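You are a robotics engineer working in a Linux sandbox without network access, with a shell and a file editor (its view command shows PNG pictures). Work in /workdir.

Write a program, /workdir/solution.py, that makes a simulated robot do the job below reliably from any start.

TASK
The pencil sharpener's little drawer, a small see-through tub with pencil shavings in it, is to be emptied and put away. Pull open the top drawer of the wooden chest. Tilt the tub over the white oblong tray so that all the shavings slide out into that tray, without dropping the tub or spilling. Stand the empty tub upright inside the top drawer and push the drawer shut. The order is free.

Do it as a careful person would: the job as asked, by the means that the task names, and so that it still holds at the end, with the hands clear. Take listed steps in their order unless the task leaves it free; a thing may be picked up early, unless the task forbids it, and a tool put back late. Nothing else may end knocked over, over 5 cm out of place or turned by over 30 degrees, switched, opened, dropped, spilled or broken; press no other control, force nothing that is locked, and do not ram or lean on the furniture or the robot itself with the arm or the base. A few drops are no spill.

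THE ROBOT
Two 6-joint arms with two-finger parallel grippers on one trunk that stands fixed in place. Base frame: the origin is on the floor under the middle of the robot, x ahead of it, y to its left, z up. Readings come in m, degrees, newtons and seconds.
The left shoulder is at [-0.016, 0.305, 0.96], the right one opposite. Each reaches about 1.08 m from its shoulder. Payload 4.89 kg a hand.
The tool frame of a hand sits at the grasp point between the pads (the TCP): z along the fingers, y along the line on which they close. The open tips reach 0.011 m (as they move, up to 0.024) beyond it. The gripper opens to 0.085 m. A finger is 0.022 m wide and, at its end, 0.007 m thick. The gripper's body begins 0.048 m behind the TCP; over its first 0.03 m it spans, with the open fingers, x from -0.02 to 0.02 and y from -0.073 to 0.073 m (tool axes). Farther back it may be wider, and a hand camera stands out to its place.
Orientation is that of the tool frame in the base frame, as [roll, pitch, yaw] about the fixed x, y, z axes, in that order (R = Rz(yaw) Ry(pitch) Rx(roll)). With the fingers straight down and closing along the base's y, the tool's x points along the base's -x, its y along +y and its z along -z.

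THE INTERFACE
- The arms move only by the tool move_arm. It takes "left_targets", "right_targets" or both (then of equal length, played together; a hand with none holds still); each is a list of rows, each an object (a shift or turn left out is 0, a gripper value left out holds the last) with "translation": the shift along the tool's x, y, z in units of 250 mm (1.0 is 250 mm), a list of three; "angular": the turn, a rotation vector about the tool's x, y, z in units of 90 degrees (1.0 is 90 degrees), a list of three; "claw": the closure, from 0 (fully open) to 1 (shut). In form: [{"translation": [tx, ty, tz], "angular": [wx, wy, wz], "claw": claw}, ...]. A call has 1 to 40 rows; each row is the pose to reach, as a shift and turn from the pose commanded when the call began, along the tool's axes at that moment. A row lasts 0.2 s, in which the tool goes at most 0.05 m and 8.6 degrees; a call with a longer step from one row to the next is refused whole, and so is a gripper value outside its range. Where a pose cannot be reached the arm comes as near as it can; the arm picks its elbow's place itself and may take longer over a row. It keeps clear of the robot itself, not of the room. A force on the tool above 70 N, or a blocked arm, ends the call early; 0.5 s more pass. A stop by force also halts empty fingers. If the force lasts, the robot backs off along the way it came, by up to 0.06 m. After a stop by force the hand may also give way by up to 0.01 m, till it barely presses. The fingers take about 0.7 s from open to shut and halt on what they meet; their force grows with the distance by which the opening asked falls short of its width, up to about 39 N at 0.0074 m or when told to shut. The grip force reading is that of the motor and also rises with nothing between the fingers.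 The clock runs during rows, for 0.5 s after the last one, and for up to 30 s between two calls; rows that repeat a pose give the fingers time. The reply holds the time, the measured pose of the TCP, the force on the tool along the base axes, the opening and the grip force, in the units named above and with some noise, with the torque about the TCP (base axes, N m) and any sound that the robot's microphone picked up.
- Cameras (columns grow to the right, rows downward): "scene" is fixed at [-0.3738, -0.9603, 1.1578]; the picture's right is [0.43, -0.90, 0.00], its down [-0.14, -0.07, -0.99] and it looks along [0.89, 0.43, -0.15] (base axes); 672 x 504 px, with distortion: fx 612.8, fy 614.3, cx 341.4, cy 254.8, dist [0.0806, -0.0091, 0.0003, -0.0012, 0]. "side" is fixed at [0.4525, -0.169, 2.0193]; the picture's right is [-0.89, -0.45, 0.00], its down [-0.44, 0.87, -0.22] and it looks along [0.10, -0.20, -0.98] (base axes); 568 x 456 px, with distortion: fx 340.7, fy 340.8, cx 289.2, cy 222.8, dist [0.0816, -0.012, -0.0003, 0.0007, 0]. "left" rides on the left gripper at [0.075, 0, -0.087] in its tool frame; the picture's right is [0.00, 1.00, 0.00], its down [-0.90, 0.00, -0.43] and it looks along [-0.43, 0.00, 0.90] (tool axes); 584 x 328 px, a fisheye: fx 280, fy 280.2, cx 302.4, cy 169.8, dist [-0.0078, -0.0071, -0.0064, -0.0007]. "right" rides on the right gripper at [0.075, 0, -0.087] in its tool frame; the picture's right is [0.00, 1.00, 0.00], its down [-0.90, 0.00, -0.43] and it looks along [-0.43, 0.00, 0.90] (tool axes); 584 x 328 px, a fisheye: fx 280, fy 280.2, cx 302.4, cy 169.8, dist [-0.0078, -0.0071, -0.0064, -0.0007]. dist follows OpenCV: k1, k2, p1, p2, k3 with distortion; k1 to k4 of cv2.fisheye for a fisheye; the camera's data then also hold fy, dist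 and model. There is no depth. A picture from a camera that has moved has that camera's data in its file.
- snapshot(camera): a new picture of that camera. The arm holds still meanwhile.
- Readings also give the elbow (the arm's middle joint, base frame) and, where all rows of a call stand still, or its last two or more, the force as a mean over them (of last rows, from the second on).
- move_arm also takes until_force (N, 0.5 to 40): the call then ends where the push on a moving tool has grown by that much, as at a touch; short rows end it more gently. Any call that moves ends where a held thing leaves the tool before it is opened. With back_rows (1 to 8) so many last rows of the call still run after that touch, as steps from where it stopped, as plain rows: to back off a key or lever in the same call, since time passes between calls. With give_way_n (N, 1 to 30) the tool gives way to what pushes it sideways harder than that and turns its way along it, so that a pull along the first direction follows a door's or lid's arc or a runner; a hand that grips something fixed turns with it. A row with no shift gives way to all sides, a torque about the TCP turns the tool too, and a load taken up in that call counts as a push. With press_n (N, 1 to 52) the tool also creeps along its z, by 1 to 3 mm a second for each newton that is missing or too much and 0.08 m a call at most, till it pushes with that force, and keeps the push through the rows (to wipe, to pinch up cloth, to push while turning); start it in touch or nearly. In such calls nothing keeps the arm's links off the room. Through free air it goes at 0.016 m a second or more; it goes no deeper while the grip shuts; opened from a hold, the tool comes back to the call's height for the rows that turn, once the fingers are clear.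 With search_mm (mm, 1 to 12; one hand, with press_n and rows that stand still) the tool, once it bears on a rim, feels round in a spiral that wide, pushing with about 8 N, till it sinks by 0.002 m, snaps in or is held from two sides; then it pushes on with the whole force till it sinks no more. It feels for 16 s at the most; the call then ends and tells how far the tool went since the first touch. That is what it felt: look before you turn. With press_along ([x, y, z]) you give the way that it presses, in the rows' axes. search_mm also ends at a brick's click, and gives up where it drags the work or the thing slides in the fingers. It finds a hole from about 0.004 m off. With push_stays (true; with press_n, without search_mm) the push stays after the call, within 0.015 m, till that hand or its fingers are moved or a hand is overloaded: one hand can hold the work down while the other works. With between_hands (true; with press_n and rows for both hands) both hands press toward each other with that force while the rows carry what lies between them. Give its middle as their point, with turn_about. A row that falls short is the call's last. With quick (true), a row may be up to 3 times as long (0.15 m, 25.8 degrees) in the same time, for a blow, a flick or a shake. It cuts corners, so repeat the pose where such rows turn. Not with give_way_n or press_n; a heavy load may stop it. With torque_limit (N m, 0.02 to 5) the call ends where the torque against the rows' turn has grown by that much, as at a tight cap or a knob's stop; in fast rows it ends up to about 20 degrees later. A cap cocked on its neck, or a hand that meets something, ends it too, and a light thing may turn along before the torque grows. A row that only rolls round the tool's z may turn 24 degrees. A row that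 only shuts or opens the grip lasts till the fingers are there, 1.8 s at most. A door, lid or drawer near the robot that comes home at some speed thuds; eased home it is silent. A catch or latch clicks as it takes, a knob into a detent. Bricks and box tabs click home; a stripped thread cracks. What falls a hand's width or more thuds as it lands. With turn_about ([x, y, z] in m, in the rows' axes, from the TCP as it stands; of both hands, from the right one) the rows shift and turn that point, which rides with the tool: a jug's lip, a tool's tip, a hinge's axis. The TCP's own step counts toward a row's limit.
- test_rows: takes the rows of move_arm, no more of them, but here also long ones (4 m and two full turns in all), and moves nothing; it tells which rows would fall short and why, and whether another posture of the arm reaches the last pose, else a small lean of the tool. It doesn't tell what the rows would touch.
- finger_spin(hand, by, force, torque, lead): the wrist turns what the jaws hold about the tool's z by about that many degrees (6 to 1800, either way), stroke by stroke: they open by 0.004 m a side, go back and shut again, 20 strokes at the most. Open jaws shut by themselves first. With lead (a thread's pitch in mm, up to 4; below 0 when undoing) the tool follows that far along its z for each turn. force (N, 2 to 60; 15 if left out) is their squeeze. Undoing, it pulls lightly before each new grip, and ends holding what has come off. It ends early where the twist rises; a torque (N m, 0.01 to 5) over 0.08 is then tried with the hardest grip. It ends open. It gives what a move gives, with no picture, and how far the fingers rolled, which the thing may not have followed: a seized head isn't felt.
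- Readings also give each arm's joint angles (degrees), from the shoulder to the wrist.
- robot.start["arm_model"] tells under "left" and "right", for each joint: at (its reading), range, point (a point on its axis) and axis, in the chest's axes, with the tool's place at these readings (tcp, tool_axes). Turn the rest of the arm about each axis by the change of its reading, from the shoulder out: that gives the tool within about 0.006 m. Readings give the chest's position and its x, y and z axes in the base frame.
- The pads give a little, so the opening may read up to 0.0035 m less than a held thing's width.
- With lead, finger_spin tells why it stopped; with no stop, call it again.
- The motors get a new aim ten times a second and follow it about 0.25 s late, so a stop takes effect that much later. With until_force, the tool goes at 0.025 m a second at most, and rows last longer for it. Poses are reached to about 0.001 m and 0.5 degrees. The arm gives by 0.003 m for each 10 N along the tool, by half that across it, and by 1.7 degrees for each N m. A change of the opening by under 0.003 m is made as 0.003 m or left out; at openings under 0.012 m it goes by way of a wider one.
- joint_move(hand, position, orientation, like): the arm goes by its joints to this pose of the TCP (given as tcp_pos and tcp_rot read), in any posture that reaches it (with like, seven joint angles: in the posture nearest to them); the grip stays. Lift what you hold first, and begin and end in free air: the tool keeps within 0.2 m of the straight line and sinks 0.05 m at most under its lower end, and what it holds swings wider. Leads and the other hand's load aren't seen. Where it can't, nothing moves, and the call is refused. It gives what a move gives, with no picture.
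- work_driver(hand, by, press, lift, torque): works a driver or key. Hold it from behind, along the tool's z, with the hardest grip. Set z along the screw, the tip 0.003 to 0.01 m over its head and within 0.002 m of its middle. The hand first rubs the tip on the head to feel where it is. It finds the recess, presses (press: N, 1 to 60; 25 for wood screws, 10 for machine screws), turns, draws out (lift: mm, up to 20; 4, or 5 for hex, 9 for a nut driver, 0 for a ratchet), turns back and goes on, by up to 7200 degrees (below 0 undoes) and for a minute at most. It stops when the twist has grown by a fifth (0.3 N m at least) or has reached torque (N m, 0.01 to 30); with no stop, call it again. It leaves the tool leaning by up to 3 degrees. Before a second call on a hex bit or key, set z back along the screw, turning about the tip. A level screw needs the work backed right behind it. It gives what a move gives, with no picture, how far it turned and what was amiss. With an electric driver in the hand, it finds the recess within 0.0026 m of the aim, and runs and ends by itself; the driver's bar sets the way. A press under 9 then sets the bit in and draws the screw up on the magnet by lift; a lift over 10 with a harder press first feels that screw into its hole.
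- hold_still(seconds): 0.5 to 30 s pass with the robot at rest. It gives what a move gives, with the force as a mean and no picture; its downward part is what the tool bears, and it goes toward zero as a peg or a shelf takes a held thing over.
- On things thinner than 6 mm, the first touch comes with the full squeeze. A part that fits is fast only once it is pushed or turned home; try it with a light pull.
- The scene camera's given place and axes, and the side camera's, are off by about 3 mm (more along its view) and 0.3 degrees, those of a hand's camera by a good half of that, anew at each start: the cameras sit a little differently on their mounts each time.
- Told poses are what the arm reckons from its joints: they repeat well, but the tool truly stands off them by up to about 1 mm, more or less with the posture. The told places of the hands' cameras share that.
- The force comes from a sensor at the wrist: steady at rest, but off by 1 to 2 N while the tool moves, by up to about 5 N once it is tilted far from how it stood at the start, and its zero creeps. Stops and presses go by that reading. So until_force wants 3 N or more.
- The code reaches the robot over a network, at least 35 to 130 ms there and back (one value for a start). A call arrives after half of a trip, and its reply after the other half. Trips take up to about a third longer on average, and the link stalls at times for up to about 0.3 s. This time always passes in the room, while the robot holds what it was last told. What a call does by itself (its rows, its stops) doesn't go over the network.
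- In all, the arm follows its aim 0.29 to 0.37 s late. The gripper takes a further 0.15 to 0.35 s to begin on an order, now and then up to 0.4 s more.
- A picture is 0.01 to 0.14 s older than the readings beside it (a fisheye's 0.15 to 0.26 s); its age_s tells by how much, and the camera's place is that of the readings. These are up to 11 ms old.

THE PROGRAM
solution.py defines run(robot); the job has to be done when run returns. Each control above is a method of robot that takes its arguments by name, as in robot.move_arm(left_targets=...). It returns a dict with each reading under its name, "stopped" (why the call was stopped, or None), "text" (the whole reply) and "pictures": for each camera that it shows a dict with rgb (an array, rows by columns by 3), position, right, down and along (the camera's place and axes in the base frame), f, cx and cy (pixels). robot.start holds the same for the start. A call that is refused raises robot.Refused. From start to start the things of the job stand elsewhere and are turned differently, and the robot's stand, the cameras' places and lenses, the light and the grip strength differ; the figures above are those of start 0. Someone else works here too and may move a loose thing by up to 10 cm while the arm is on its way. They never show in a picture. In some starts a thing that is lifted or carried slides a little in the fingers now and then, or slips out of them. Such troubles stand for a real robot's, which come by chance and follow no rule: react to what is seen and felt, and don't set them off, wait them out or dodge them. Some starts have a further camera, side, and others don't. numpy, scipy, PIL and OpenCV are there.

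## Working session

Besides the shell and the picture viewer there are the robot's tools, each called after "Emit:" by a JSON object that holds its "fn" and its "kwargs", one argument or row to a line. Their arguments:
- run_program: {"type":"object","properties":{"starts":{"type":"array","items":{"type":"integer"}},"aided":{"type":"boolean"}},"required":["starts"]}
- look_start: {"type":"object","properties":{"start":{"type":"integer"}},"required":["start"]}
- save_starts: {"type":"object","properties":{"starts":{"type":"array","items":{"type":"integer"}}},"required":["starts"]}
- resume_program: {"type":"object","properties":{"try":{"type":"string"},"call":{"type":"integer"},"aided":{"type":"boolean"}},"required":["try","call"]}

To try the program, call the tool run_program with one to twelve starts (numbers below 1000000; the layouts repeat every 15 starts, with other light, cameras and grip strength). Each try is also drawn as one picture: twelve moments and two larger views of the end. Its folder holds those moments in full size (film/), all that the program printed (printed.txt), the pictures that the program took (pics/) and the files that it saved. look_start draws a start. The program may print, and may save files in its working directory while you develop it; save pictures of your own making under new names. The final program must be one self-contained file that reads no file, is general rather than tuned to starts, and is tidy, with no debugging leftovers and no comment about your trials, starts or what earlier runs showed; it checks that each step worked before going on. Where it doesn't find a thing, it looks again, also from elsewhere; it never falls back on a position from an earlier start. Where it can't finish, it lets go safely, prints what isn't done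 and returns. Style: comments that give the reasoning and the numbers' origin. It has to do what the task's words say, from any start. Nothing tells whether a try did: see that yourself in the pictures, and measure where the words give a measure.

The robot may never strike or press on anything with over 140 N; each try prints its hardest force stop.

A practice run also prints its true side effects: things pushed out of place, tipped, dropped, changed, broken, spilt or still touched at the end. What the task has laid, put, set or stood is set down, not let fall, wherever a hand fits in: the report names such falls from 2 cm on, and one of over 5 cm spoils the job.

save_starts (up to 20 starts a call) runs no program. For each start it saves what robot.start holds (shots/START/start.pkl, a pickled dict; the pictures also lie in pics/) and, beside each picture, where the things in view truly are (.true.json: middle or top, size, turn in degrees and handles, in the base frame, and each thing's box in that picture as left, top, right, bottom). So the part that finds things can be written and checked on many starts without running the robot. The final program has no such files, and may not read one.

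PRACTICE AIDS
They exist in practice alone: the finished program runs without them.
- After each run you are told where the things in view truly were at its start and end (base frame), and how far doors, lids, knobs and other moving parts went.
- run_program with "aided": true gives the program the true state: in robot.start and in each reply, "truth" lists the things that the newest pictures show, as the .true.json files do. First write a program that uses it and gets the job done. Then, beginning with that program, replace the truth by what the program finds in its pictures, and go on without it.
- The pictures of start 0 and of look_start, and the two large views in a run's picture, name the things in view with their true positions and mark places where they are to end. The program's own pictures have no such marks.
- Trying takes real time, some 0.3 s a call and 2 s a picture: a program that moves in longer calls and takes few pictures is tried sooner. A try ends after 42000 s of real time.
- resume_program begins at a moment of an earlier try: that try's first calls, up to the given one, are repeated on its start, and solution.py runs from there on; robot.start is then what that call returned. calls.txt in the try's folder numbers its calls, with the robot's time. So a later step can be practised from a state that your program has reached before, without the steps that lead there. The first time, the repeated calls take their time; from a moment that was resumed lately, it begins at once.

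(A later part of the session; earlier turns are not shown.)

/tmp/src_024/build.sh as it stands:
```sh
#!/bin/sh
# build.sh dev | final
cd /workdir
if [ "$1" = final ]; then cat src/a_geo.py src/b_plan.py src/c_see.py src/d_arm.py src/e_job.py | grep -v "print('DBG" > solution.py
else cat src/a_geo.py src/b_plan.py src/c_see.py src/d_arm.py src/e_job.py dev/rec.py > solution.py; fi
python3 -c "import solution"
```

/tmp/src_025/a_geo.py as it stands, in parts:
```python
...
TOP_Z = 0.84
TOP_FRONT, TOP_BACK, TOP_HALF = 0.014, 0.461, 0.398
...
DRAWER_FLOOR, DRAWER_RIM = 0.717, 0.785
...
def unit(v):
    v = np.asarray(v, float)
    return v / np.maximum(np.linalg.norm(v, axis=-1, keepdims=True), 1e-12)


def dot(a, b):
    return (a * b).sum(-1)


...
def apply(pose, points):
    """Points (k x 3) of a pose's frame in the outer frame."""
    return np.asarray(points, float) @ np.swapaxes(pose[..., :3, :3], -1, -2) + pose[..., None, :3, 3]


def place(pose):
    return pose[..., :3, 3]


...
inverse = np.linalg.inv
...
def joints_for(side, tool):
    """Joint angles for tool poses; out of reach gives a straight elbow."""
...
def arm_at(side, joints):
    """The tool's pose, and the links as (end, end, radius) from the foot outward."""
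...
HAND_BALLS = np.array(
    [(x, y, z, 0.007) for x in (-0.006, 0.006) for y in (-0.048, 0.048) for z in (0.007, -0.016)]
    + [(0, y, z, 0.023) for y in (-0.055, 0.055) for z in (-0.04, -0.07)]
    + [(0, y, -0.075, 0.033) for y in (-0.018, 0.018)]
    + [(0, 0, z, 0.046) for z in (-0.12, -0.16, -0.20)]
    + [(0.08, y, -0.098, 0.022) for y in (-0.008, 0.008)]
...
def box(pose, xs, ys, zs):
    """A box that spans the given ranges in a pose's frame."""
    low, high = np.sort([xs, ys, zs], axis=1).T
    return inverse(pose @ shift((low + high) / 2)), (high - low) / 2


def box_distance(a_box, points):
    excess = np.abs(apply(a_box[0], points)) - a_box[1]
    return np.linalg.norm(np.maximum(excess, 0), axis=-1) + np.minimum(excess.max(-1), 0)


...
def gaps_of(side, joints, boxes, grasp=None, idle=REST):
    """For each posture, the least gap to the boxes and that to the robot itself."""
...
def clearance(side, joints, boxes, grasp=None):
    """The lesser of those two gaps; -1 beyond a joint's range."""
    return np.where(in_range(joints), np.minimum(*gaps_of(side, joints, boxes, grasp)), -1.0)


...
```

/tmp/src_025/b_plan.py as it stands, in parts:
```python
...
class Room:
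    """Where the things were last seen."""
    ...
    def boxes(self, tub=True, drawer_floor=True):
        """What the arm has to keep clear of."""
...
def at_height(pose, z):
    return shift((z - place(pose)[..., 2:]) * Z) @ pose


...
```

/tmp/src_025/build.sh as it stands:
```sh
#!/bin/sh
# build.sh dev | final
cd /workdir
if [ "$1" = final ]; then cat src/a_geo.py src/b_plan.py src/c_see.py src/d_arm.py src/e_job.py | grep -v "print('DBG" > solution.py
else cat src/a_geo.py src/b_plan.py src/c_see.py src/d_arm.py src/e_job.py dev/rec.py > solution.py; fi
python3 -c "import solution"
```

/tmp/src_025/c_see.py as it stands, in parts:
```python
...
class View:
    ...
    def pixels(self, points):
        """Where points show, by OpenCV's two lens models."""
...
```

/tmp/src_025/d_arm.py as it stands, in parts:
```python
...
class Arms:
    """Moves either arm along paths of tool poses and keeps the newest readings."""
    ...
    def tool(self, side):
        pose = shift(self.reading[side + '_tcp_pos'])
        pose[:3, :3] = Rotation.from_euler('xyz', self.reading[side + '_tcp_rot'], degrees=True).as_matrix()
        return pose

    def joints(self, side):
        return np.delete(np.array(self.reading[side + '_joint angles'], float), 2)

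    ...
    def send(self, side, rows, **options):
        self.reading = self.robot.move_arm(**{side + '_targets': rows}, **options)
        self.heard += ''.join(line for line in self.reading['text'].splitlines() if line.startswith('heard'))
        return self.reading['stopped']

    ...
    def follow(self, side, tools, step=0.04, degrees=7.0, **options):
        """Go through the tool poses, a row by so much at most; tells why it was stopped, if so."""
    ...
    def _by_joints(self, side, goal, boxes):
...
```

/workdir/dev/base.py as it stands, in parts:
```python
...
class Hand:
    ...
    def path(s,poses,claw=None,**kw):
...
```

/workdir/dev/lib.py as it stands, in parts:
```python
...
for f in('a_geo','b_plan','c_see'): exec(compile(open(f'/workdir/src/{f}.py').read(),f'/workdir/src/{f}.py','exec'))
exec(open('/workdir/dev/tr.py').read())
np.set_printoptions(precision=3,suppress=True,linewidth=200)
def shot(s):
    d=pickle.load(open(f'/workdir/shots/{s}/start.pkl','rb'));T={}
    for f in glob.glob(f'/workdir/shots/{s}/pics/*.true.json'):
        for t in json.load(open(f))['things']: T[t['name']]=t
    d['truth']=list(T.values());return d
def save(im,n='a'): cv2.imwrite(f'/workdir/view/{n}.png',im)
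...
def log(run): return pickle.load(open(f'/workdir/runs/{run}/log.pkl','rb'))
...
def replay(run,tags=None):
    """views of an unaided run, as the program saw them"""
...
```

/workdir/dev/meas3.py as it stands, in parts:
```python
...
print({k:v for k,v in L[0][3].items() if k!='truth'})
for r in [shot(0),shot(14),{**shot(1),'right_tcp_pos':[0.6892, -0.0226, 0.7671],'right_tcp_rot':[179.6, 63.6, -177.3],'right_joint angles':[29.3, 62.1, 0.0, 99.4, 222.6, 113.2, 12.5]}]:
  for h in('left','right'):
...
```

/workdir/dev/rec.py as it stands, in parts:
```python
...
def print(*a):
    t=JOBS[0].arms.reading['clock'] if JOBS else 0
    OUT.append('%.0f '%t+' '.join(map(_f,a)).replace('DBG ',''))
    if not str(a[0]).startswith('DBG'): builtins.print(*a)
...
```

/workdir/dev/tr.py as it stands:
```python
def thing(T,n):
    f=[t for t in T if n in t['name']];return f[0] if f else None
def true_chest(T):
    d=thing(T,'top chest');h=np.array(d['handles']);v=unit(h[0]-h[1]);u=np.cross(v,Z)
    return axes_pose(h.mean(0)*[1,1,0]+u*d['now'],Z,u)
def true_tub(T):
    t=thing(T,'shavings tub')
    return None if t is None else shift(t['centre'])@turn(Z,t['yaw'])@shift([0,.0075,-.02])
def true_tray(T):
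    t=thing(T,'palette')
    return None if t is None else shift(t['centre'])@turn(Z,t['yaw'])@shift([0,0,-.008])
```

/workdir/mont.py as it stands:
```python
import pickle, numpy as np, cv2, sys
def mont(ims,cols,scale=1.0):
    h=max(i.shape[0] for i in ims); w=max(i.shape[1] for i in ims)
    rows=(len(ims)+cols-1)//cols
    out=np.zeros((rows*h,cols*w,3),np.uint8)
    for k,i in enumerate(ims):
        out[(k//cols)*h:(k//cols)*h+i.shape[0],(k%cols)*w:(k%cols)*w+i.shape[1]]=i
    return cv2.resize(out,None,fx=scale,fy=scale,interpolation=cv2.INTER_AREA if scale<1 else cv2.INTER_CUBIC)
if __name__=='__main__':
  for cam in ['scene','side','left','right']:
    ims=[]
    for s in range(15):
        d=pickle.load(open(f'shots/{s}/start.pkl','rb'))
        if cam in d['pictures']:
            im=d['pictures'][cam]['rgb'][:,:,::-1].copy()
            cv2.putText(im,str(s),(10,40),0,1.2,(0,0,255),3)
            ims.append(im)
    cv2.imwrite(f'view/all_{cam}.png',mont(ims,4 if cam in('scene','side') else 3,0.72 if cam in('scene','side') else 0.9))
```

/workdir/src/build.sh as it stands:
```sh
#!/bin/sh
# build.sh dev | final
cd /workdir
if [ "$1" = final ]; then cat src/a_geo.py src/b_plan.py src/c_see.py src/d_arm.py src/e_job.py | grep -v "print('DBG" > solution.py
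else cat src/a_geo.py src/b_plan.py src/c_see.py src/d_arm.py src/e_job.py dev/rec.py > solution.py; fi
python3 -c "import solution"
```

View /workdir/runs/026_start144/film.png

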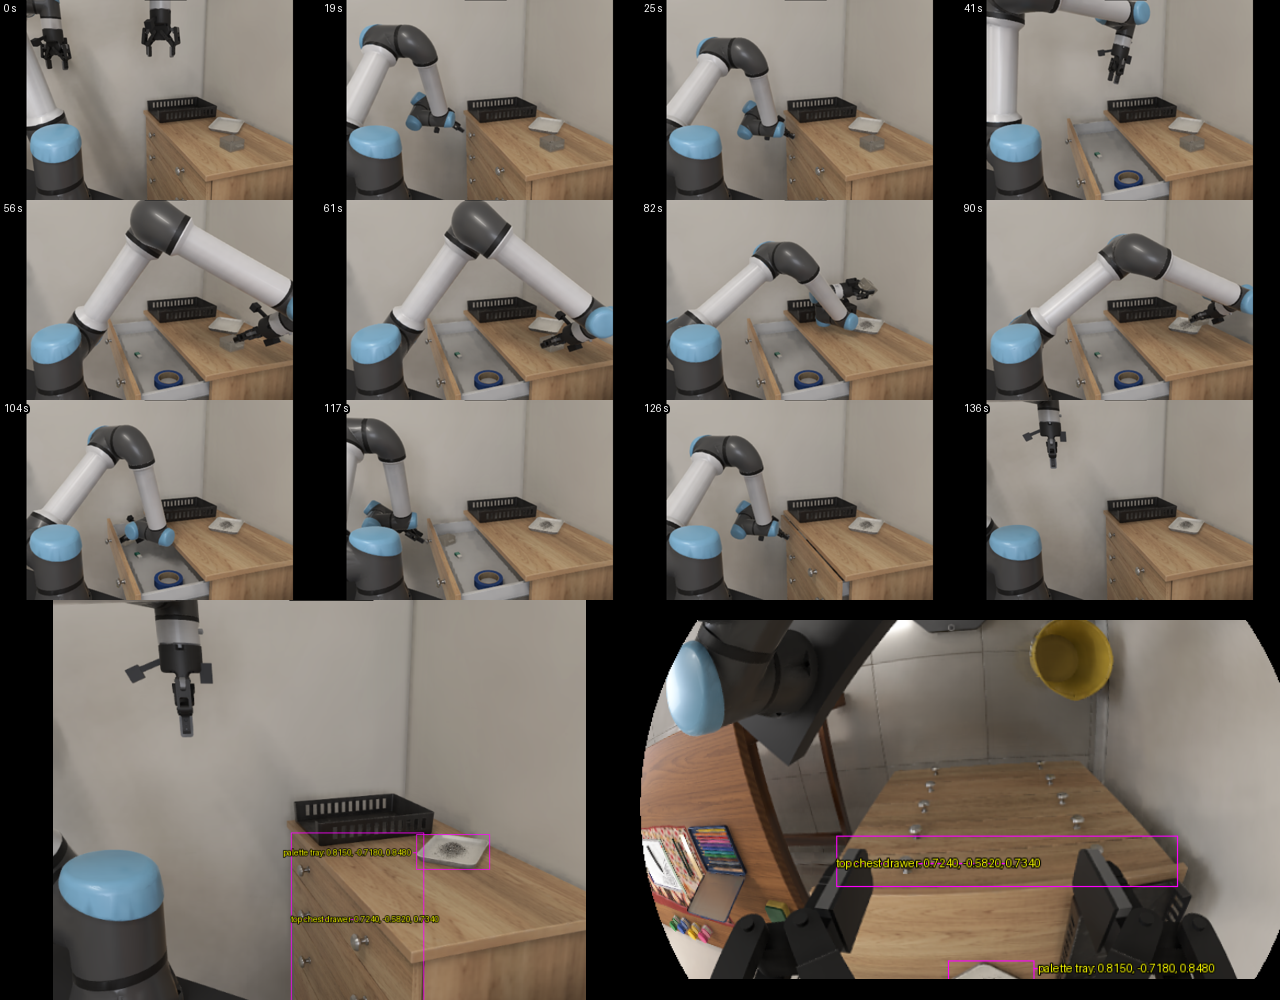

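```bash
cd /workdir && cat > /tmp/t8.py <<'E'
import sys;sys.path.insert(0,'/workdir/dev')
from lib import *
L=list(replay('026_start144'))
sc=[v for t,c,v,r in L if c=='scene'][0]
def frame(f,q,k=4):
    im=cv2.imread(f);print(im.shape)
    s=im.shape[1]/sc.rgb.shape[1]*k
    im=cv2.resize(im,None,fx=k,fy=k,interpolation=cv2.INTER_CUBIC)
    sph=unit(np.random.default_rng(0).normal(size=(3000,3)))
    links=arm_at('right',q)[1]
    for a,b,rad in links[3:6]:
        P=sc.pixels(np.vstack([a+rad*sph,b+rad*sph]))
        cv2.polylines(im,[cv2.convexHull(((P+.5)*s).astype(np.int32))],True,(0,255,0),1)
    c=((sc.pixels(links[4][1])+.5)*s).astype(int)
    im=cv2.copyMakeBorder(im,300,300,300,300,0)
    return im[c[1]+20:c[1]+580,c[0]+20:c[0]+580].copy()
ims=[]
for t,c,v,r in L:
    q=np.delete(np.array(r['right_joint angles'],float),2)
    if t=='stow' and r['grasp'] is not None:
        ims.append(frame('runs/026_start144/film/08_104s.png',joints_for('right',at_height(v.tool@inverse(r['grasp']),DRAWER_FLOOR+.004)@r['grasp'])))
    for f in glob.glob('runs/026_start144/film/*_%ds.png'%round(r['clock'])):
        if r['clock']>1: ims.append(frame(f,q))
save(mont(ims[:6],3,1))
E
python3 /tmp/t8.py
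```

```text
(400, 640, 3)
(400, 640, 3)
(400, 640, 3)
(400, 640, 3)
(400, 640, 3)
```

View /workdir/view/a.png

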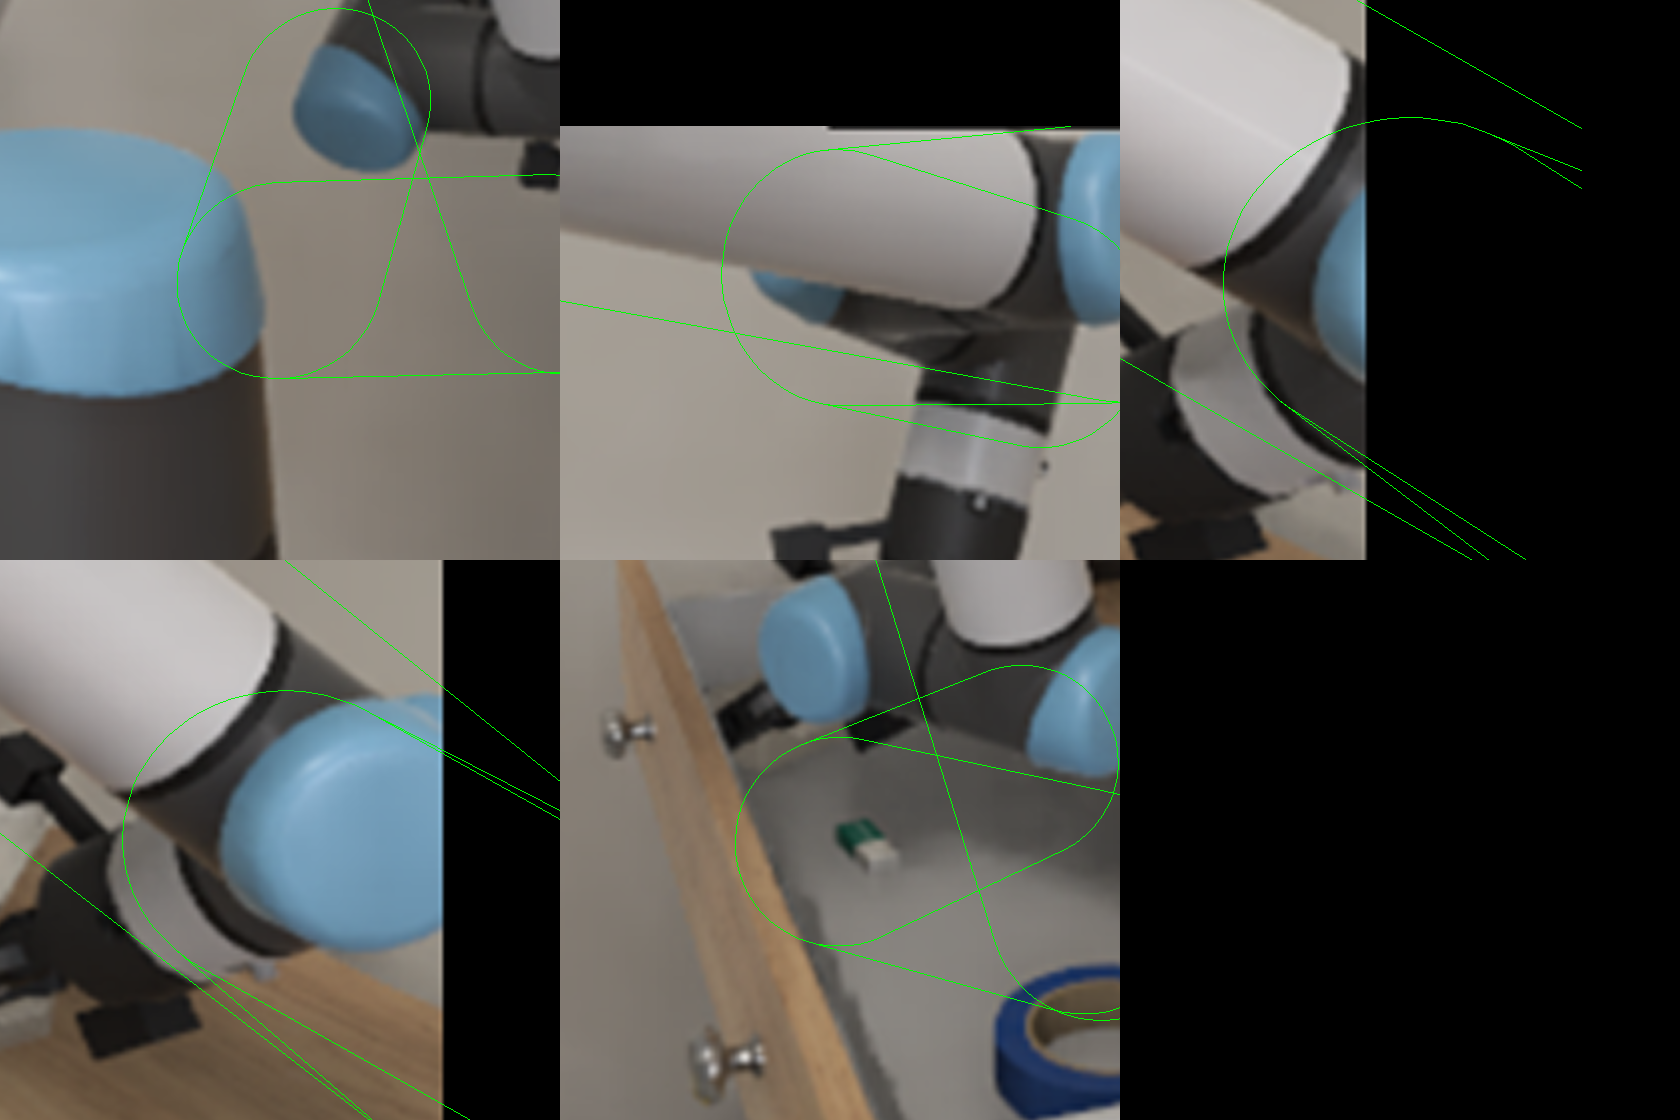

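```bash
cd /workdir && sed -i 's/^def frame/sc.focal=sc.focal*400\/sc.rgb.shape[0];sc.centre=np.array([319.5,199.5]);sc.lens*=0\ndef frame/; s/s=im.shape\[1\].*/s=k/; s/;print(im.shape)//' /tmp/t8.py && python3 /tmp/t8.py
```

```text
(no output)
```

View /workdir/view/a.png

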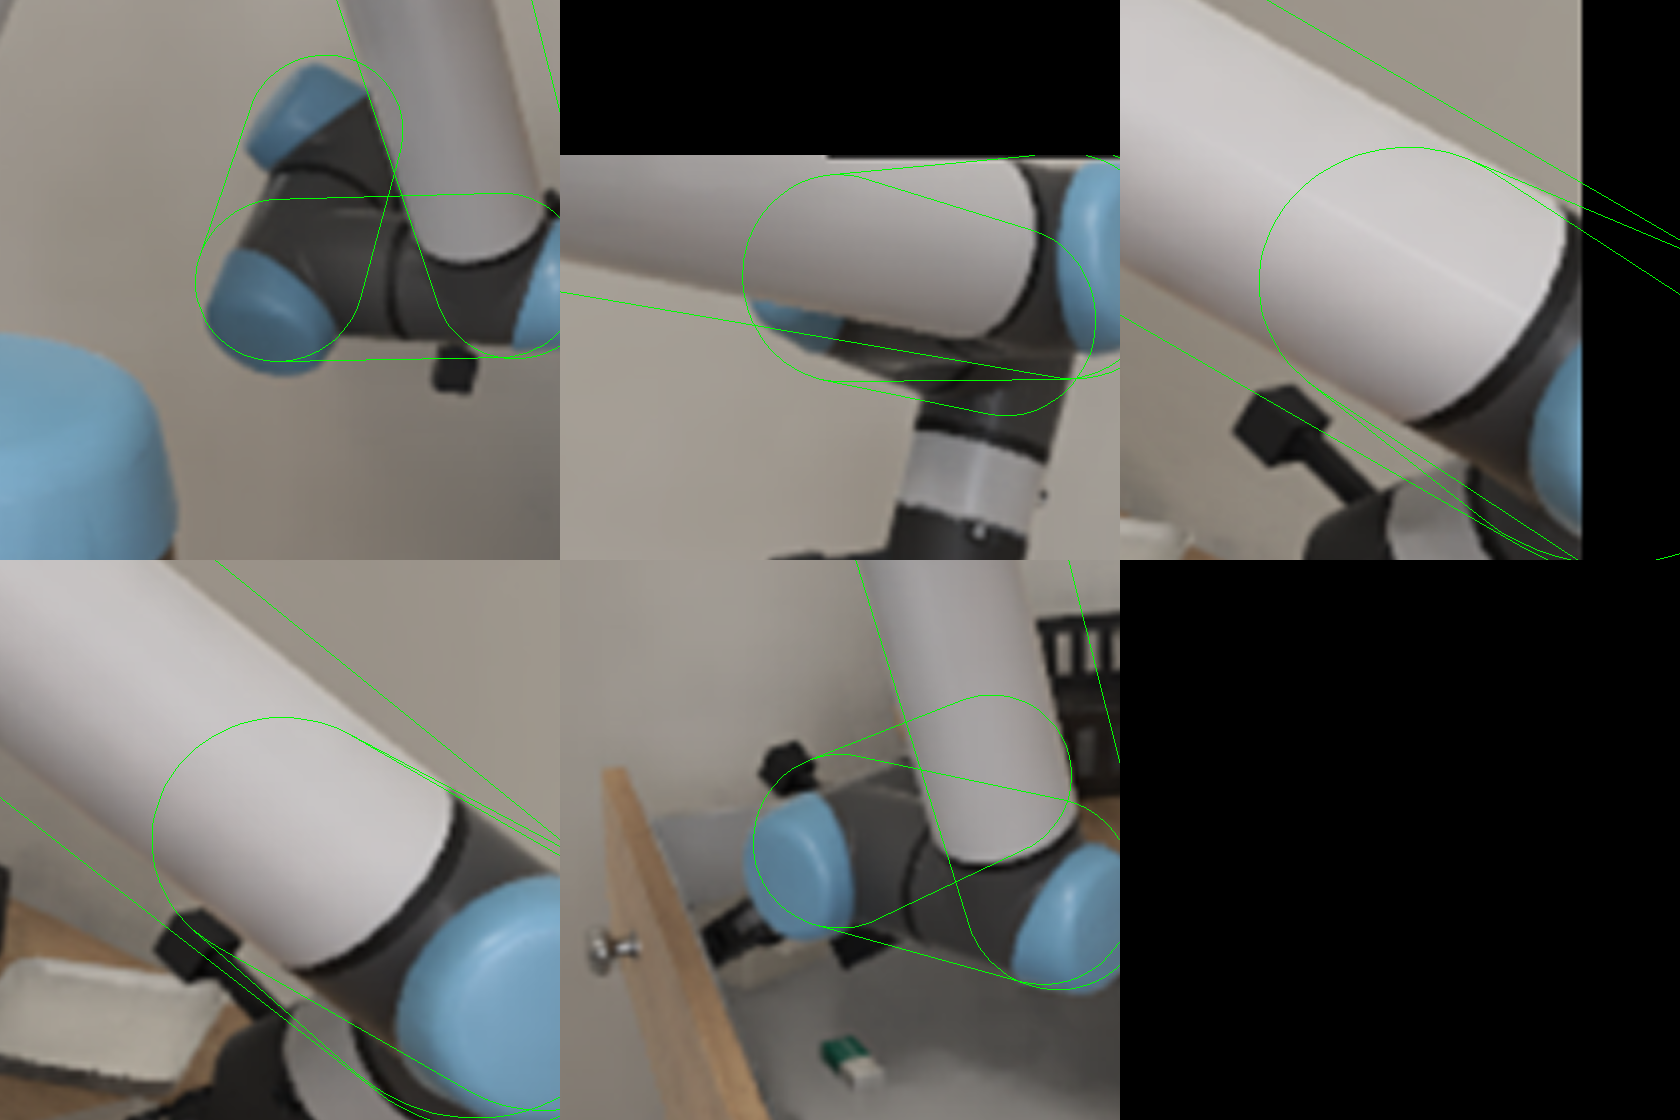

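```bash
cd /workdir; tail -2 runs/026_start144/calls.txt; cat > /tmp/mk.py <<'E'
import sys;sys.path.insert(0,'/workdir/dev')
from lib import *
T=shot(9)['truth'];ch=true_chest(T)
room=Room(ch);r=log('026_start144')[-1][3]['room'];room.clutter=r['clutter']+[box(r['tray'],(-.12,.12),(-.09,.09),(0,.05))]+[box(ch,(-.02,.03),(y-.04,y+.04),(0,.78)) for y in(-.2,.2)]
TOP=box(ch,(TOP_FRONT,TOP_BACK),(-TOP_HALF,TOP_HALF),(TOP_Z-.025,TOP_Z))
def keys(q):
    tool,l=arm_at('right',q);kn=l[4][0];wr=l[6][0];ah=unit(wr-l[4][1]);w2=wr-.1*ah;asd=unit(w2-kn)
    return np.stack([kn,w2,wr],-2),np.stack([-asd,-ah,-tool[...,:3,2]],-2),tool
rg=np.random.default_rng(1)
q=rg.uniform([-70,10,50,20,40,-120],[20,75,125,250,135,120],(600000,6))
C,A,tool=keys(q)
d=box_distance(TOP,C+.02*A);k=d.argmin(1);ds=np.sort(d,1)
ok=(np.abs(ds[:,0]-.085)<.01)&(ds[:,1]>ds[:,0]+.025)
flat=(np.abs(ds[:,0]-.085)<.01)&(np.abs(d[:,0]-d[:,1])<.001)&(d[:,2]>ds[:,0]-.001)
q,C,A,tool,k,ds=[a[ok] for a in(q,C,A,tool,k,ds)]
hand=(box_distance(TOP,apply(tool,HAND_BALLS[:,:3]))-HAND_BALLS[:,3]).min(1)
others=room.boxes();others=others[:len(room.clutter)]+others[len(room.clutter)+2:]
ok=(hand>.08)&(clearance('right',q,others)>.05)&(clearance('right',q,room.boxes())>.005)
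q,C,A,tool,k=[a[ok] for a in(q,C,A,tool,k)]
i=np.arange(len(q));c=C[i,k]+.02*A[i,k]
n=-unit(np.stack([box_distance(TOP,c+1e-4*e)-box_distance(TOP,c) for e in np.eye(3)],-1))
ang=np.degrees(np.arccos(dot(n,A[i,k])))
P=[]
for part in range(3):
    for a in (10,35,50,65,90,90):
        m=np.where((k==part)&(np.abs(ang-a)<(8 if a<90 else 2)))[0]
        if a==90 and len(m): m=m[n[m,2]<-.97]
        if len(m): j=rg.choice(m);P.append((part,round(float(ang[j])),q[j].round(1).tolist(),n[j].round(3).tolist()))
print(*P,sep='\n')
open('/workdir/dev/probe.py','w').write('P=%r\nCH=np.array(%r)\nCL=%r\n'%(P,ch.tolist(),[(a.tolist(),b.tolist()) for a,b in room.clutter])+'''
def run(robot):
    import pickle
    arms=Arms(robot);room=Room(CH);room.clutter=[(np.array(a),np.array(b)) for a,b in CL];out=[]
    for part,ang,q,n in P:
        try: arms._by_joints('right',np.array(q),room.boxes())
        except Trouble as e: print(e);continue
        t0=arms.tool('right');n=np.array(n);lags=[]
        for s in range(1,45):
            arms.send('right',[{'translation':(t0[:3,:3].T@n*.0015/.25).tolist()}]*2)
            lags.append(s*.0015-(place(arms.tool('right'))-place(t0))@n)
            if arms.reading['stopped'] or 'leant' in arms.reading['text'] or (s>2 and lags[-1]-lags[-3]>.001): break
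        print(part,ang,s,np.round(np.array(lags[-4:])*1000,1),[l for l in arms.reading['text'].splitlines() if 'leant' in l])
        out.append((part,ang,arms.joints('right'),arms.tool('right'),n))
        arms.follow('right',t0)
    pickle.dump(out,open('probe.pkl','wb'))
''')
E
python3 /tmp/mk.py && cat src/a_geo.py src/b_plan.py src/d_arm.py dev/probe.py > solution.py
```

```text
55 132.3 s snapshot
56 136.4 s move_arm
(0, 42, [3.7, 52.6, 106.3, 65.1, 53.7, -27.6], [0.702, -0.7, -0.132])
(0, 50, [-4.4, 50.1, 115.7, 44.1, 109.5, -24.2], [0.702, -0.699, -0.136])
(0, 64, [-6.2, 43.6, 113.5, 73.0, 85.1, -19.7], [0.494, -0.492, -0.717])
(1, 3, [-61.6, 44.7, 98.2, 229.8, 104.4, 96.9], [-0.0, -0.0, -1.0])
(1, 28, [-64.6, 36.5, 124.3, 240.6, 84.9, 114.0], [0.225, -0.225, -0.948])
(1, 42, [-68.7, 51.7, 89.0, 212.7, 109.8, -62.4], [0.516, 0.518, -0.682])
(2, 14, [-14.4, 37.0, 106.3, 34.0, 69.9, 11.4], [0.621, -0.618, -0.482])
(2, 43, [-42.5, 29.5, 124.5, 36.4, 44.9, 63.6], [0.63, -0.628, -0.457])
(2, 49, [-14.5, 32.8, 114.2, 70.1, 61.1, 12.5], [0.56, -0.559, -0.611])
(2, 68, [-21.9, 36.1, 97.4, 22.5, 91.6, -35.7], [0.01, -0.01, -1.0])
```

```bash
cd /workdir && sed -i 's/ds\[:,0\]+.025)/ds[:,0]+.015)/; s/n\[m,2\]<-.97/n[m,2]<-.5/; s/(600000,6)/(2500000,6)/; s/(8 if a<90 else 2)/(8 if a<90 else 5)/; s/\[-70,10,50,20,40,-120\],\[20,/[-90,10,50,20,40,-120],[20,/' /tmp/mk.py && python3 /tmp/mk.py && cat src/a_geo.py src/b_plan.py src/d_arm.py dev/probe.py > solution.py
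```

```text
(0, 42, [3.3, 54.0, 104.9, 127.4, 120.5, 75.6], [0.708, -0.705, -0.047])
(0, 46, [-0.4, 52.7, 110.3, 95.3, 125.6, -0.6], [0.708, -0.705, -0.035])
(0, 59, [-3.4, 45.3, 111.9, 96.9, 95.2, 77.4], [0.55, -0.549, -0.629])
(0, 90, [-21.6, 42.7, 112.0, 22.1, 59.2, -90.2], [-0.0, -0.0, -1.0])
(0, 87, [-15.5, 42.3, 110.2, 31.6, 107.9, -1.0], [0.068, -0.069, -0.995])
(1, 4, [-41.7, 45.3, 99.9, 231.3, 77.0, 103.7], [-0.0, -0.0, -1.0])
(1, 38, [-70.2, 47.5, 99.0, 211.1, 110.6, -34.7], [0.479, 0.481, -0.734])
(1, 47, [-67.4, 56.4, 79.7, 208.5, 128.0, 97.4], [0.556, 0.558, -0.615])
(1, 57, [-70.7, 35.7, 123.0, 207.6, 131.4, -109.1], [0.213, -0.213, -0.954])
(2, 7, [-25.8, 33.0, 119.6, 50.3, 69.6, 115.8], [0.673, -0.671, -0.311])
(2, 34, [-16.9, 37.4, 122.9, 94.9, 82.5, 34.4], [0.707, -0.705, -0.06])
(2, 56, [-23.5, 28.2, 120.8, 69.4, 72.6, 85.2], [0.497, -0.495, -0.713])
(2, 63, [-12.7, 35.9, 120.7, 108.1, 62.4, 72.6], [0.633, -0.631, -0.449])
```

Emit:
{"fn": "resume_program", "kwargs": {
  "try": "026_start144",
  "call": 56
}}

```text
start 144: the program ran to its end; ended at 629 s after 385 calls; force stops 0; side effects: none; picture: runs/027_start144/film.png
truly, at the start (base frame, m): top chest drawer middle [0.724, -0.582, 0.734], slid to 0.0 (shut 0.0, open 0.343); shavings tub middle [0.572, -0.791, 0.86], turned -34.0 degrees; palette tray middle [0.815, -0.718, 0.848], turned -1.0 degrees
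truly, at the end (base frame, m): top chest drawer middle [0.724, -0.582, 0.734], slid to 0.0 (shut 0.0, open 0.343); shavings tub middle [0.826, -0.391, 0.737], turned -16.0 degrees; palette tray middle [0.815, -0.718, 0.848], turned -1.0 degrees
truly, parts that move: top chest drawer slides from 0 (shut) to 343 (open) mm: 0 at the start, 0 to 238.3 on the way, 0 at the end; second chest drawer slides from 0 (shut) to 343 (open) mm: 0 at the start, 0 to 0 on the way, 0 at the end; third chest drawer slides from 0 (shut) to 343 (open) mm: -0 at the start, -0 to -0 on the way, -0 at the end; fourth chest drawer slides from 0 (shut) to 343 (open) mm: 0 at the start, 0 to 0 on the way, 0 at the end; pencil tin lid turns from 0 (shut) to 104 (open) degrees: 104 at the start, 104 to 104 on the way, 104 at the end
0 42 37 [-1.7 -1.8 -1.6 -1.4] ['the right forearm leant on something, up to 8 N']
0 46 38 [1.5 1.6 1.2 2.5] ['the right forearm leant on something, up to 17 N']
0 59 32 [-0.   0.   0.2  0.3] ['the right forearm leant on something, up to 15 N']
0 90 7 [ 0.1 -0.5 -0.  -0.1] ['the right forearm leant on something, up to 7 N']
0 87 15 [-0.4 -0.4  0.1  1. ] ['the right forearm leant on something, up to 27 N']
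1 4 22 [0.8 0.5 1.4 3.5] ['the right forearm leant on something, up to 19 N']
1 38 29 [0.4 0.4 0.9 2.6] ['the right forearm leant on something, up to 11 N']
1 47 29 [-0.   0.8  0.9  1.5] ['the right forearm leant on something, up to 6 N']
1 57 30 [-1.2 -1.  -1.5 -0.6] ['the right forearm leant on something, up to 5 N']
2 7 31 [0.2 0.5 0.4 1.8] ['the right wrist leant on something, up to 19 N']
2 34 29 [1.8 1.2 1.9 2.3] []
2 56 27 [1.6 1.1 1.3 2.1] []
2 63 32 [-1.4 -1.4 -0.7 -0.4] ['the right wrist leant on something, up to 25 N']
```

```bash
cd /workdir && src/build.sh dev; ls -d runs/027*; cat > /tmp/t9.py <<'E'
import sys;sys.path.insert(0,'/workdir/dev')
from lib import *
ch=true_chest(shot(9)['truth'])
TOP=box(ch,(TOP_FRONT,TOP_BACK),(-TOP_HALF,TOP_HALF),(TOP_Z-.025,TOP_Z))
for part,ang,q,tool,n in pickle.load(open(glob.glob('runs/027*/probe.pkl')[0],'rb')):
    q=joints_for('right',tool)
    tool,l=arm_at('right',q);kn=l[4][0];wr=l[6][0];ah=unit(wr-l[4][1]);w2=wr-.1*ah;asd=unit(w2-kn)
    C,A=[kn,w2,wr][part],[-asd,-ah,-tool[:3,2]][part]
    print(part,ang,n@ch[:3,:3],box_distance(TOP,C+np.array([0,.01,.02,.03,.04,.05])[:,None]*A),'model',gaps_of('right',q,[TOP])[0].round(3))
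E
python3 /tmp/t9.py
```

```text
runs/027_start144
0 42 [ 0.999  0.    -0.047] [0.057 0.05  0.043 0.036 0.03  0.023] model -0.01
0 46 [ 0.999  0.    -0.035] [0.058 0.052 0.045 0.039 0.032 0.026] model -0.008
0 59 [ 0.777 -0.001 -0.629] [0.062 0.057 0.051 0.046 0.041 0.037] model -0.003
0 90 [ 0.  0. -1.] [0.068 0.068 0.068 0.068 0.068 0.068] model 0.008
0 87 [ 0.097 -0.001 -0.995] [0.069 0.068 0.067 0.067 0.066 0.066] model 0.008
1 4 [ 0.  0. -1.] [0.068 0.058 0.048 0.038 0.028 0.018] model -0.007
1 38 [-0.     0.679 -0.734] [0.061 0.053 0.045 0.038 0.032 0.028] model -0.011
1 47 [-0.     0.788 -0.615] [0.061 0.053 0.046 0.04  0.036 0.034] model -0.011
1 57 [ 0.301 -0.001 -0.954] [0.056 0.049 0.043 0.04  0.038 0.039] model -0.014
2 7 [ 0.95  -0.    -0.311] [0.06  0.05  0.04  0.03  0.021 0.013] model -0.015
2 34 [ 0.998 -0.    -0.06 ] [0.065 0.056 0.048 0.04  0.033 0.027] model -0.008
2 56 [ 0.701  0.    -0.713] [0.065 0.058 0.051 0.046 0.043 0.041] model -0.006
2 63 [ 0.894 -0.    -0.449] [0.054 0.048 0.042 0.038 0.037 0.038] model -0.015
```

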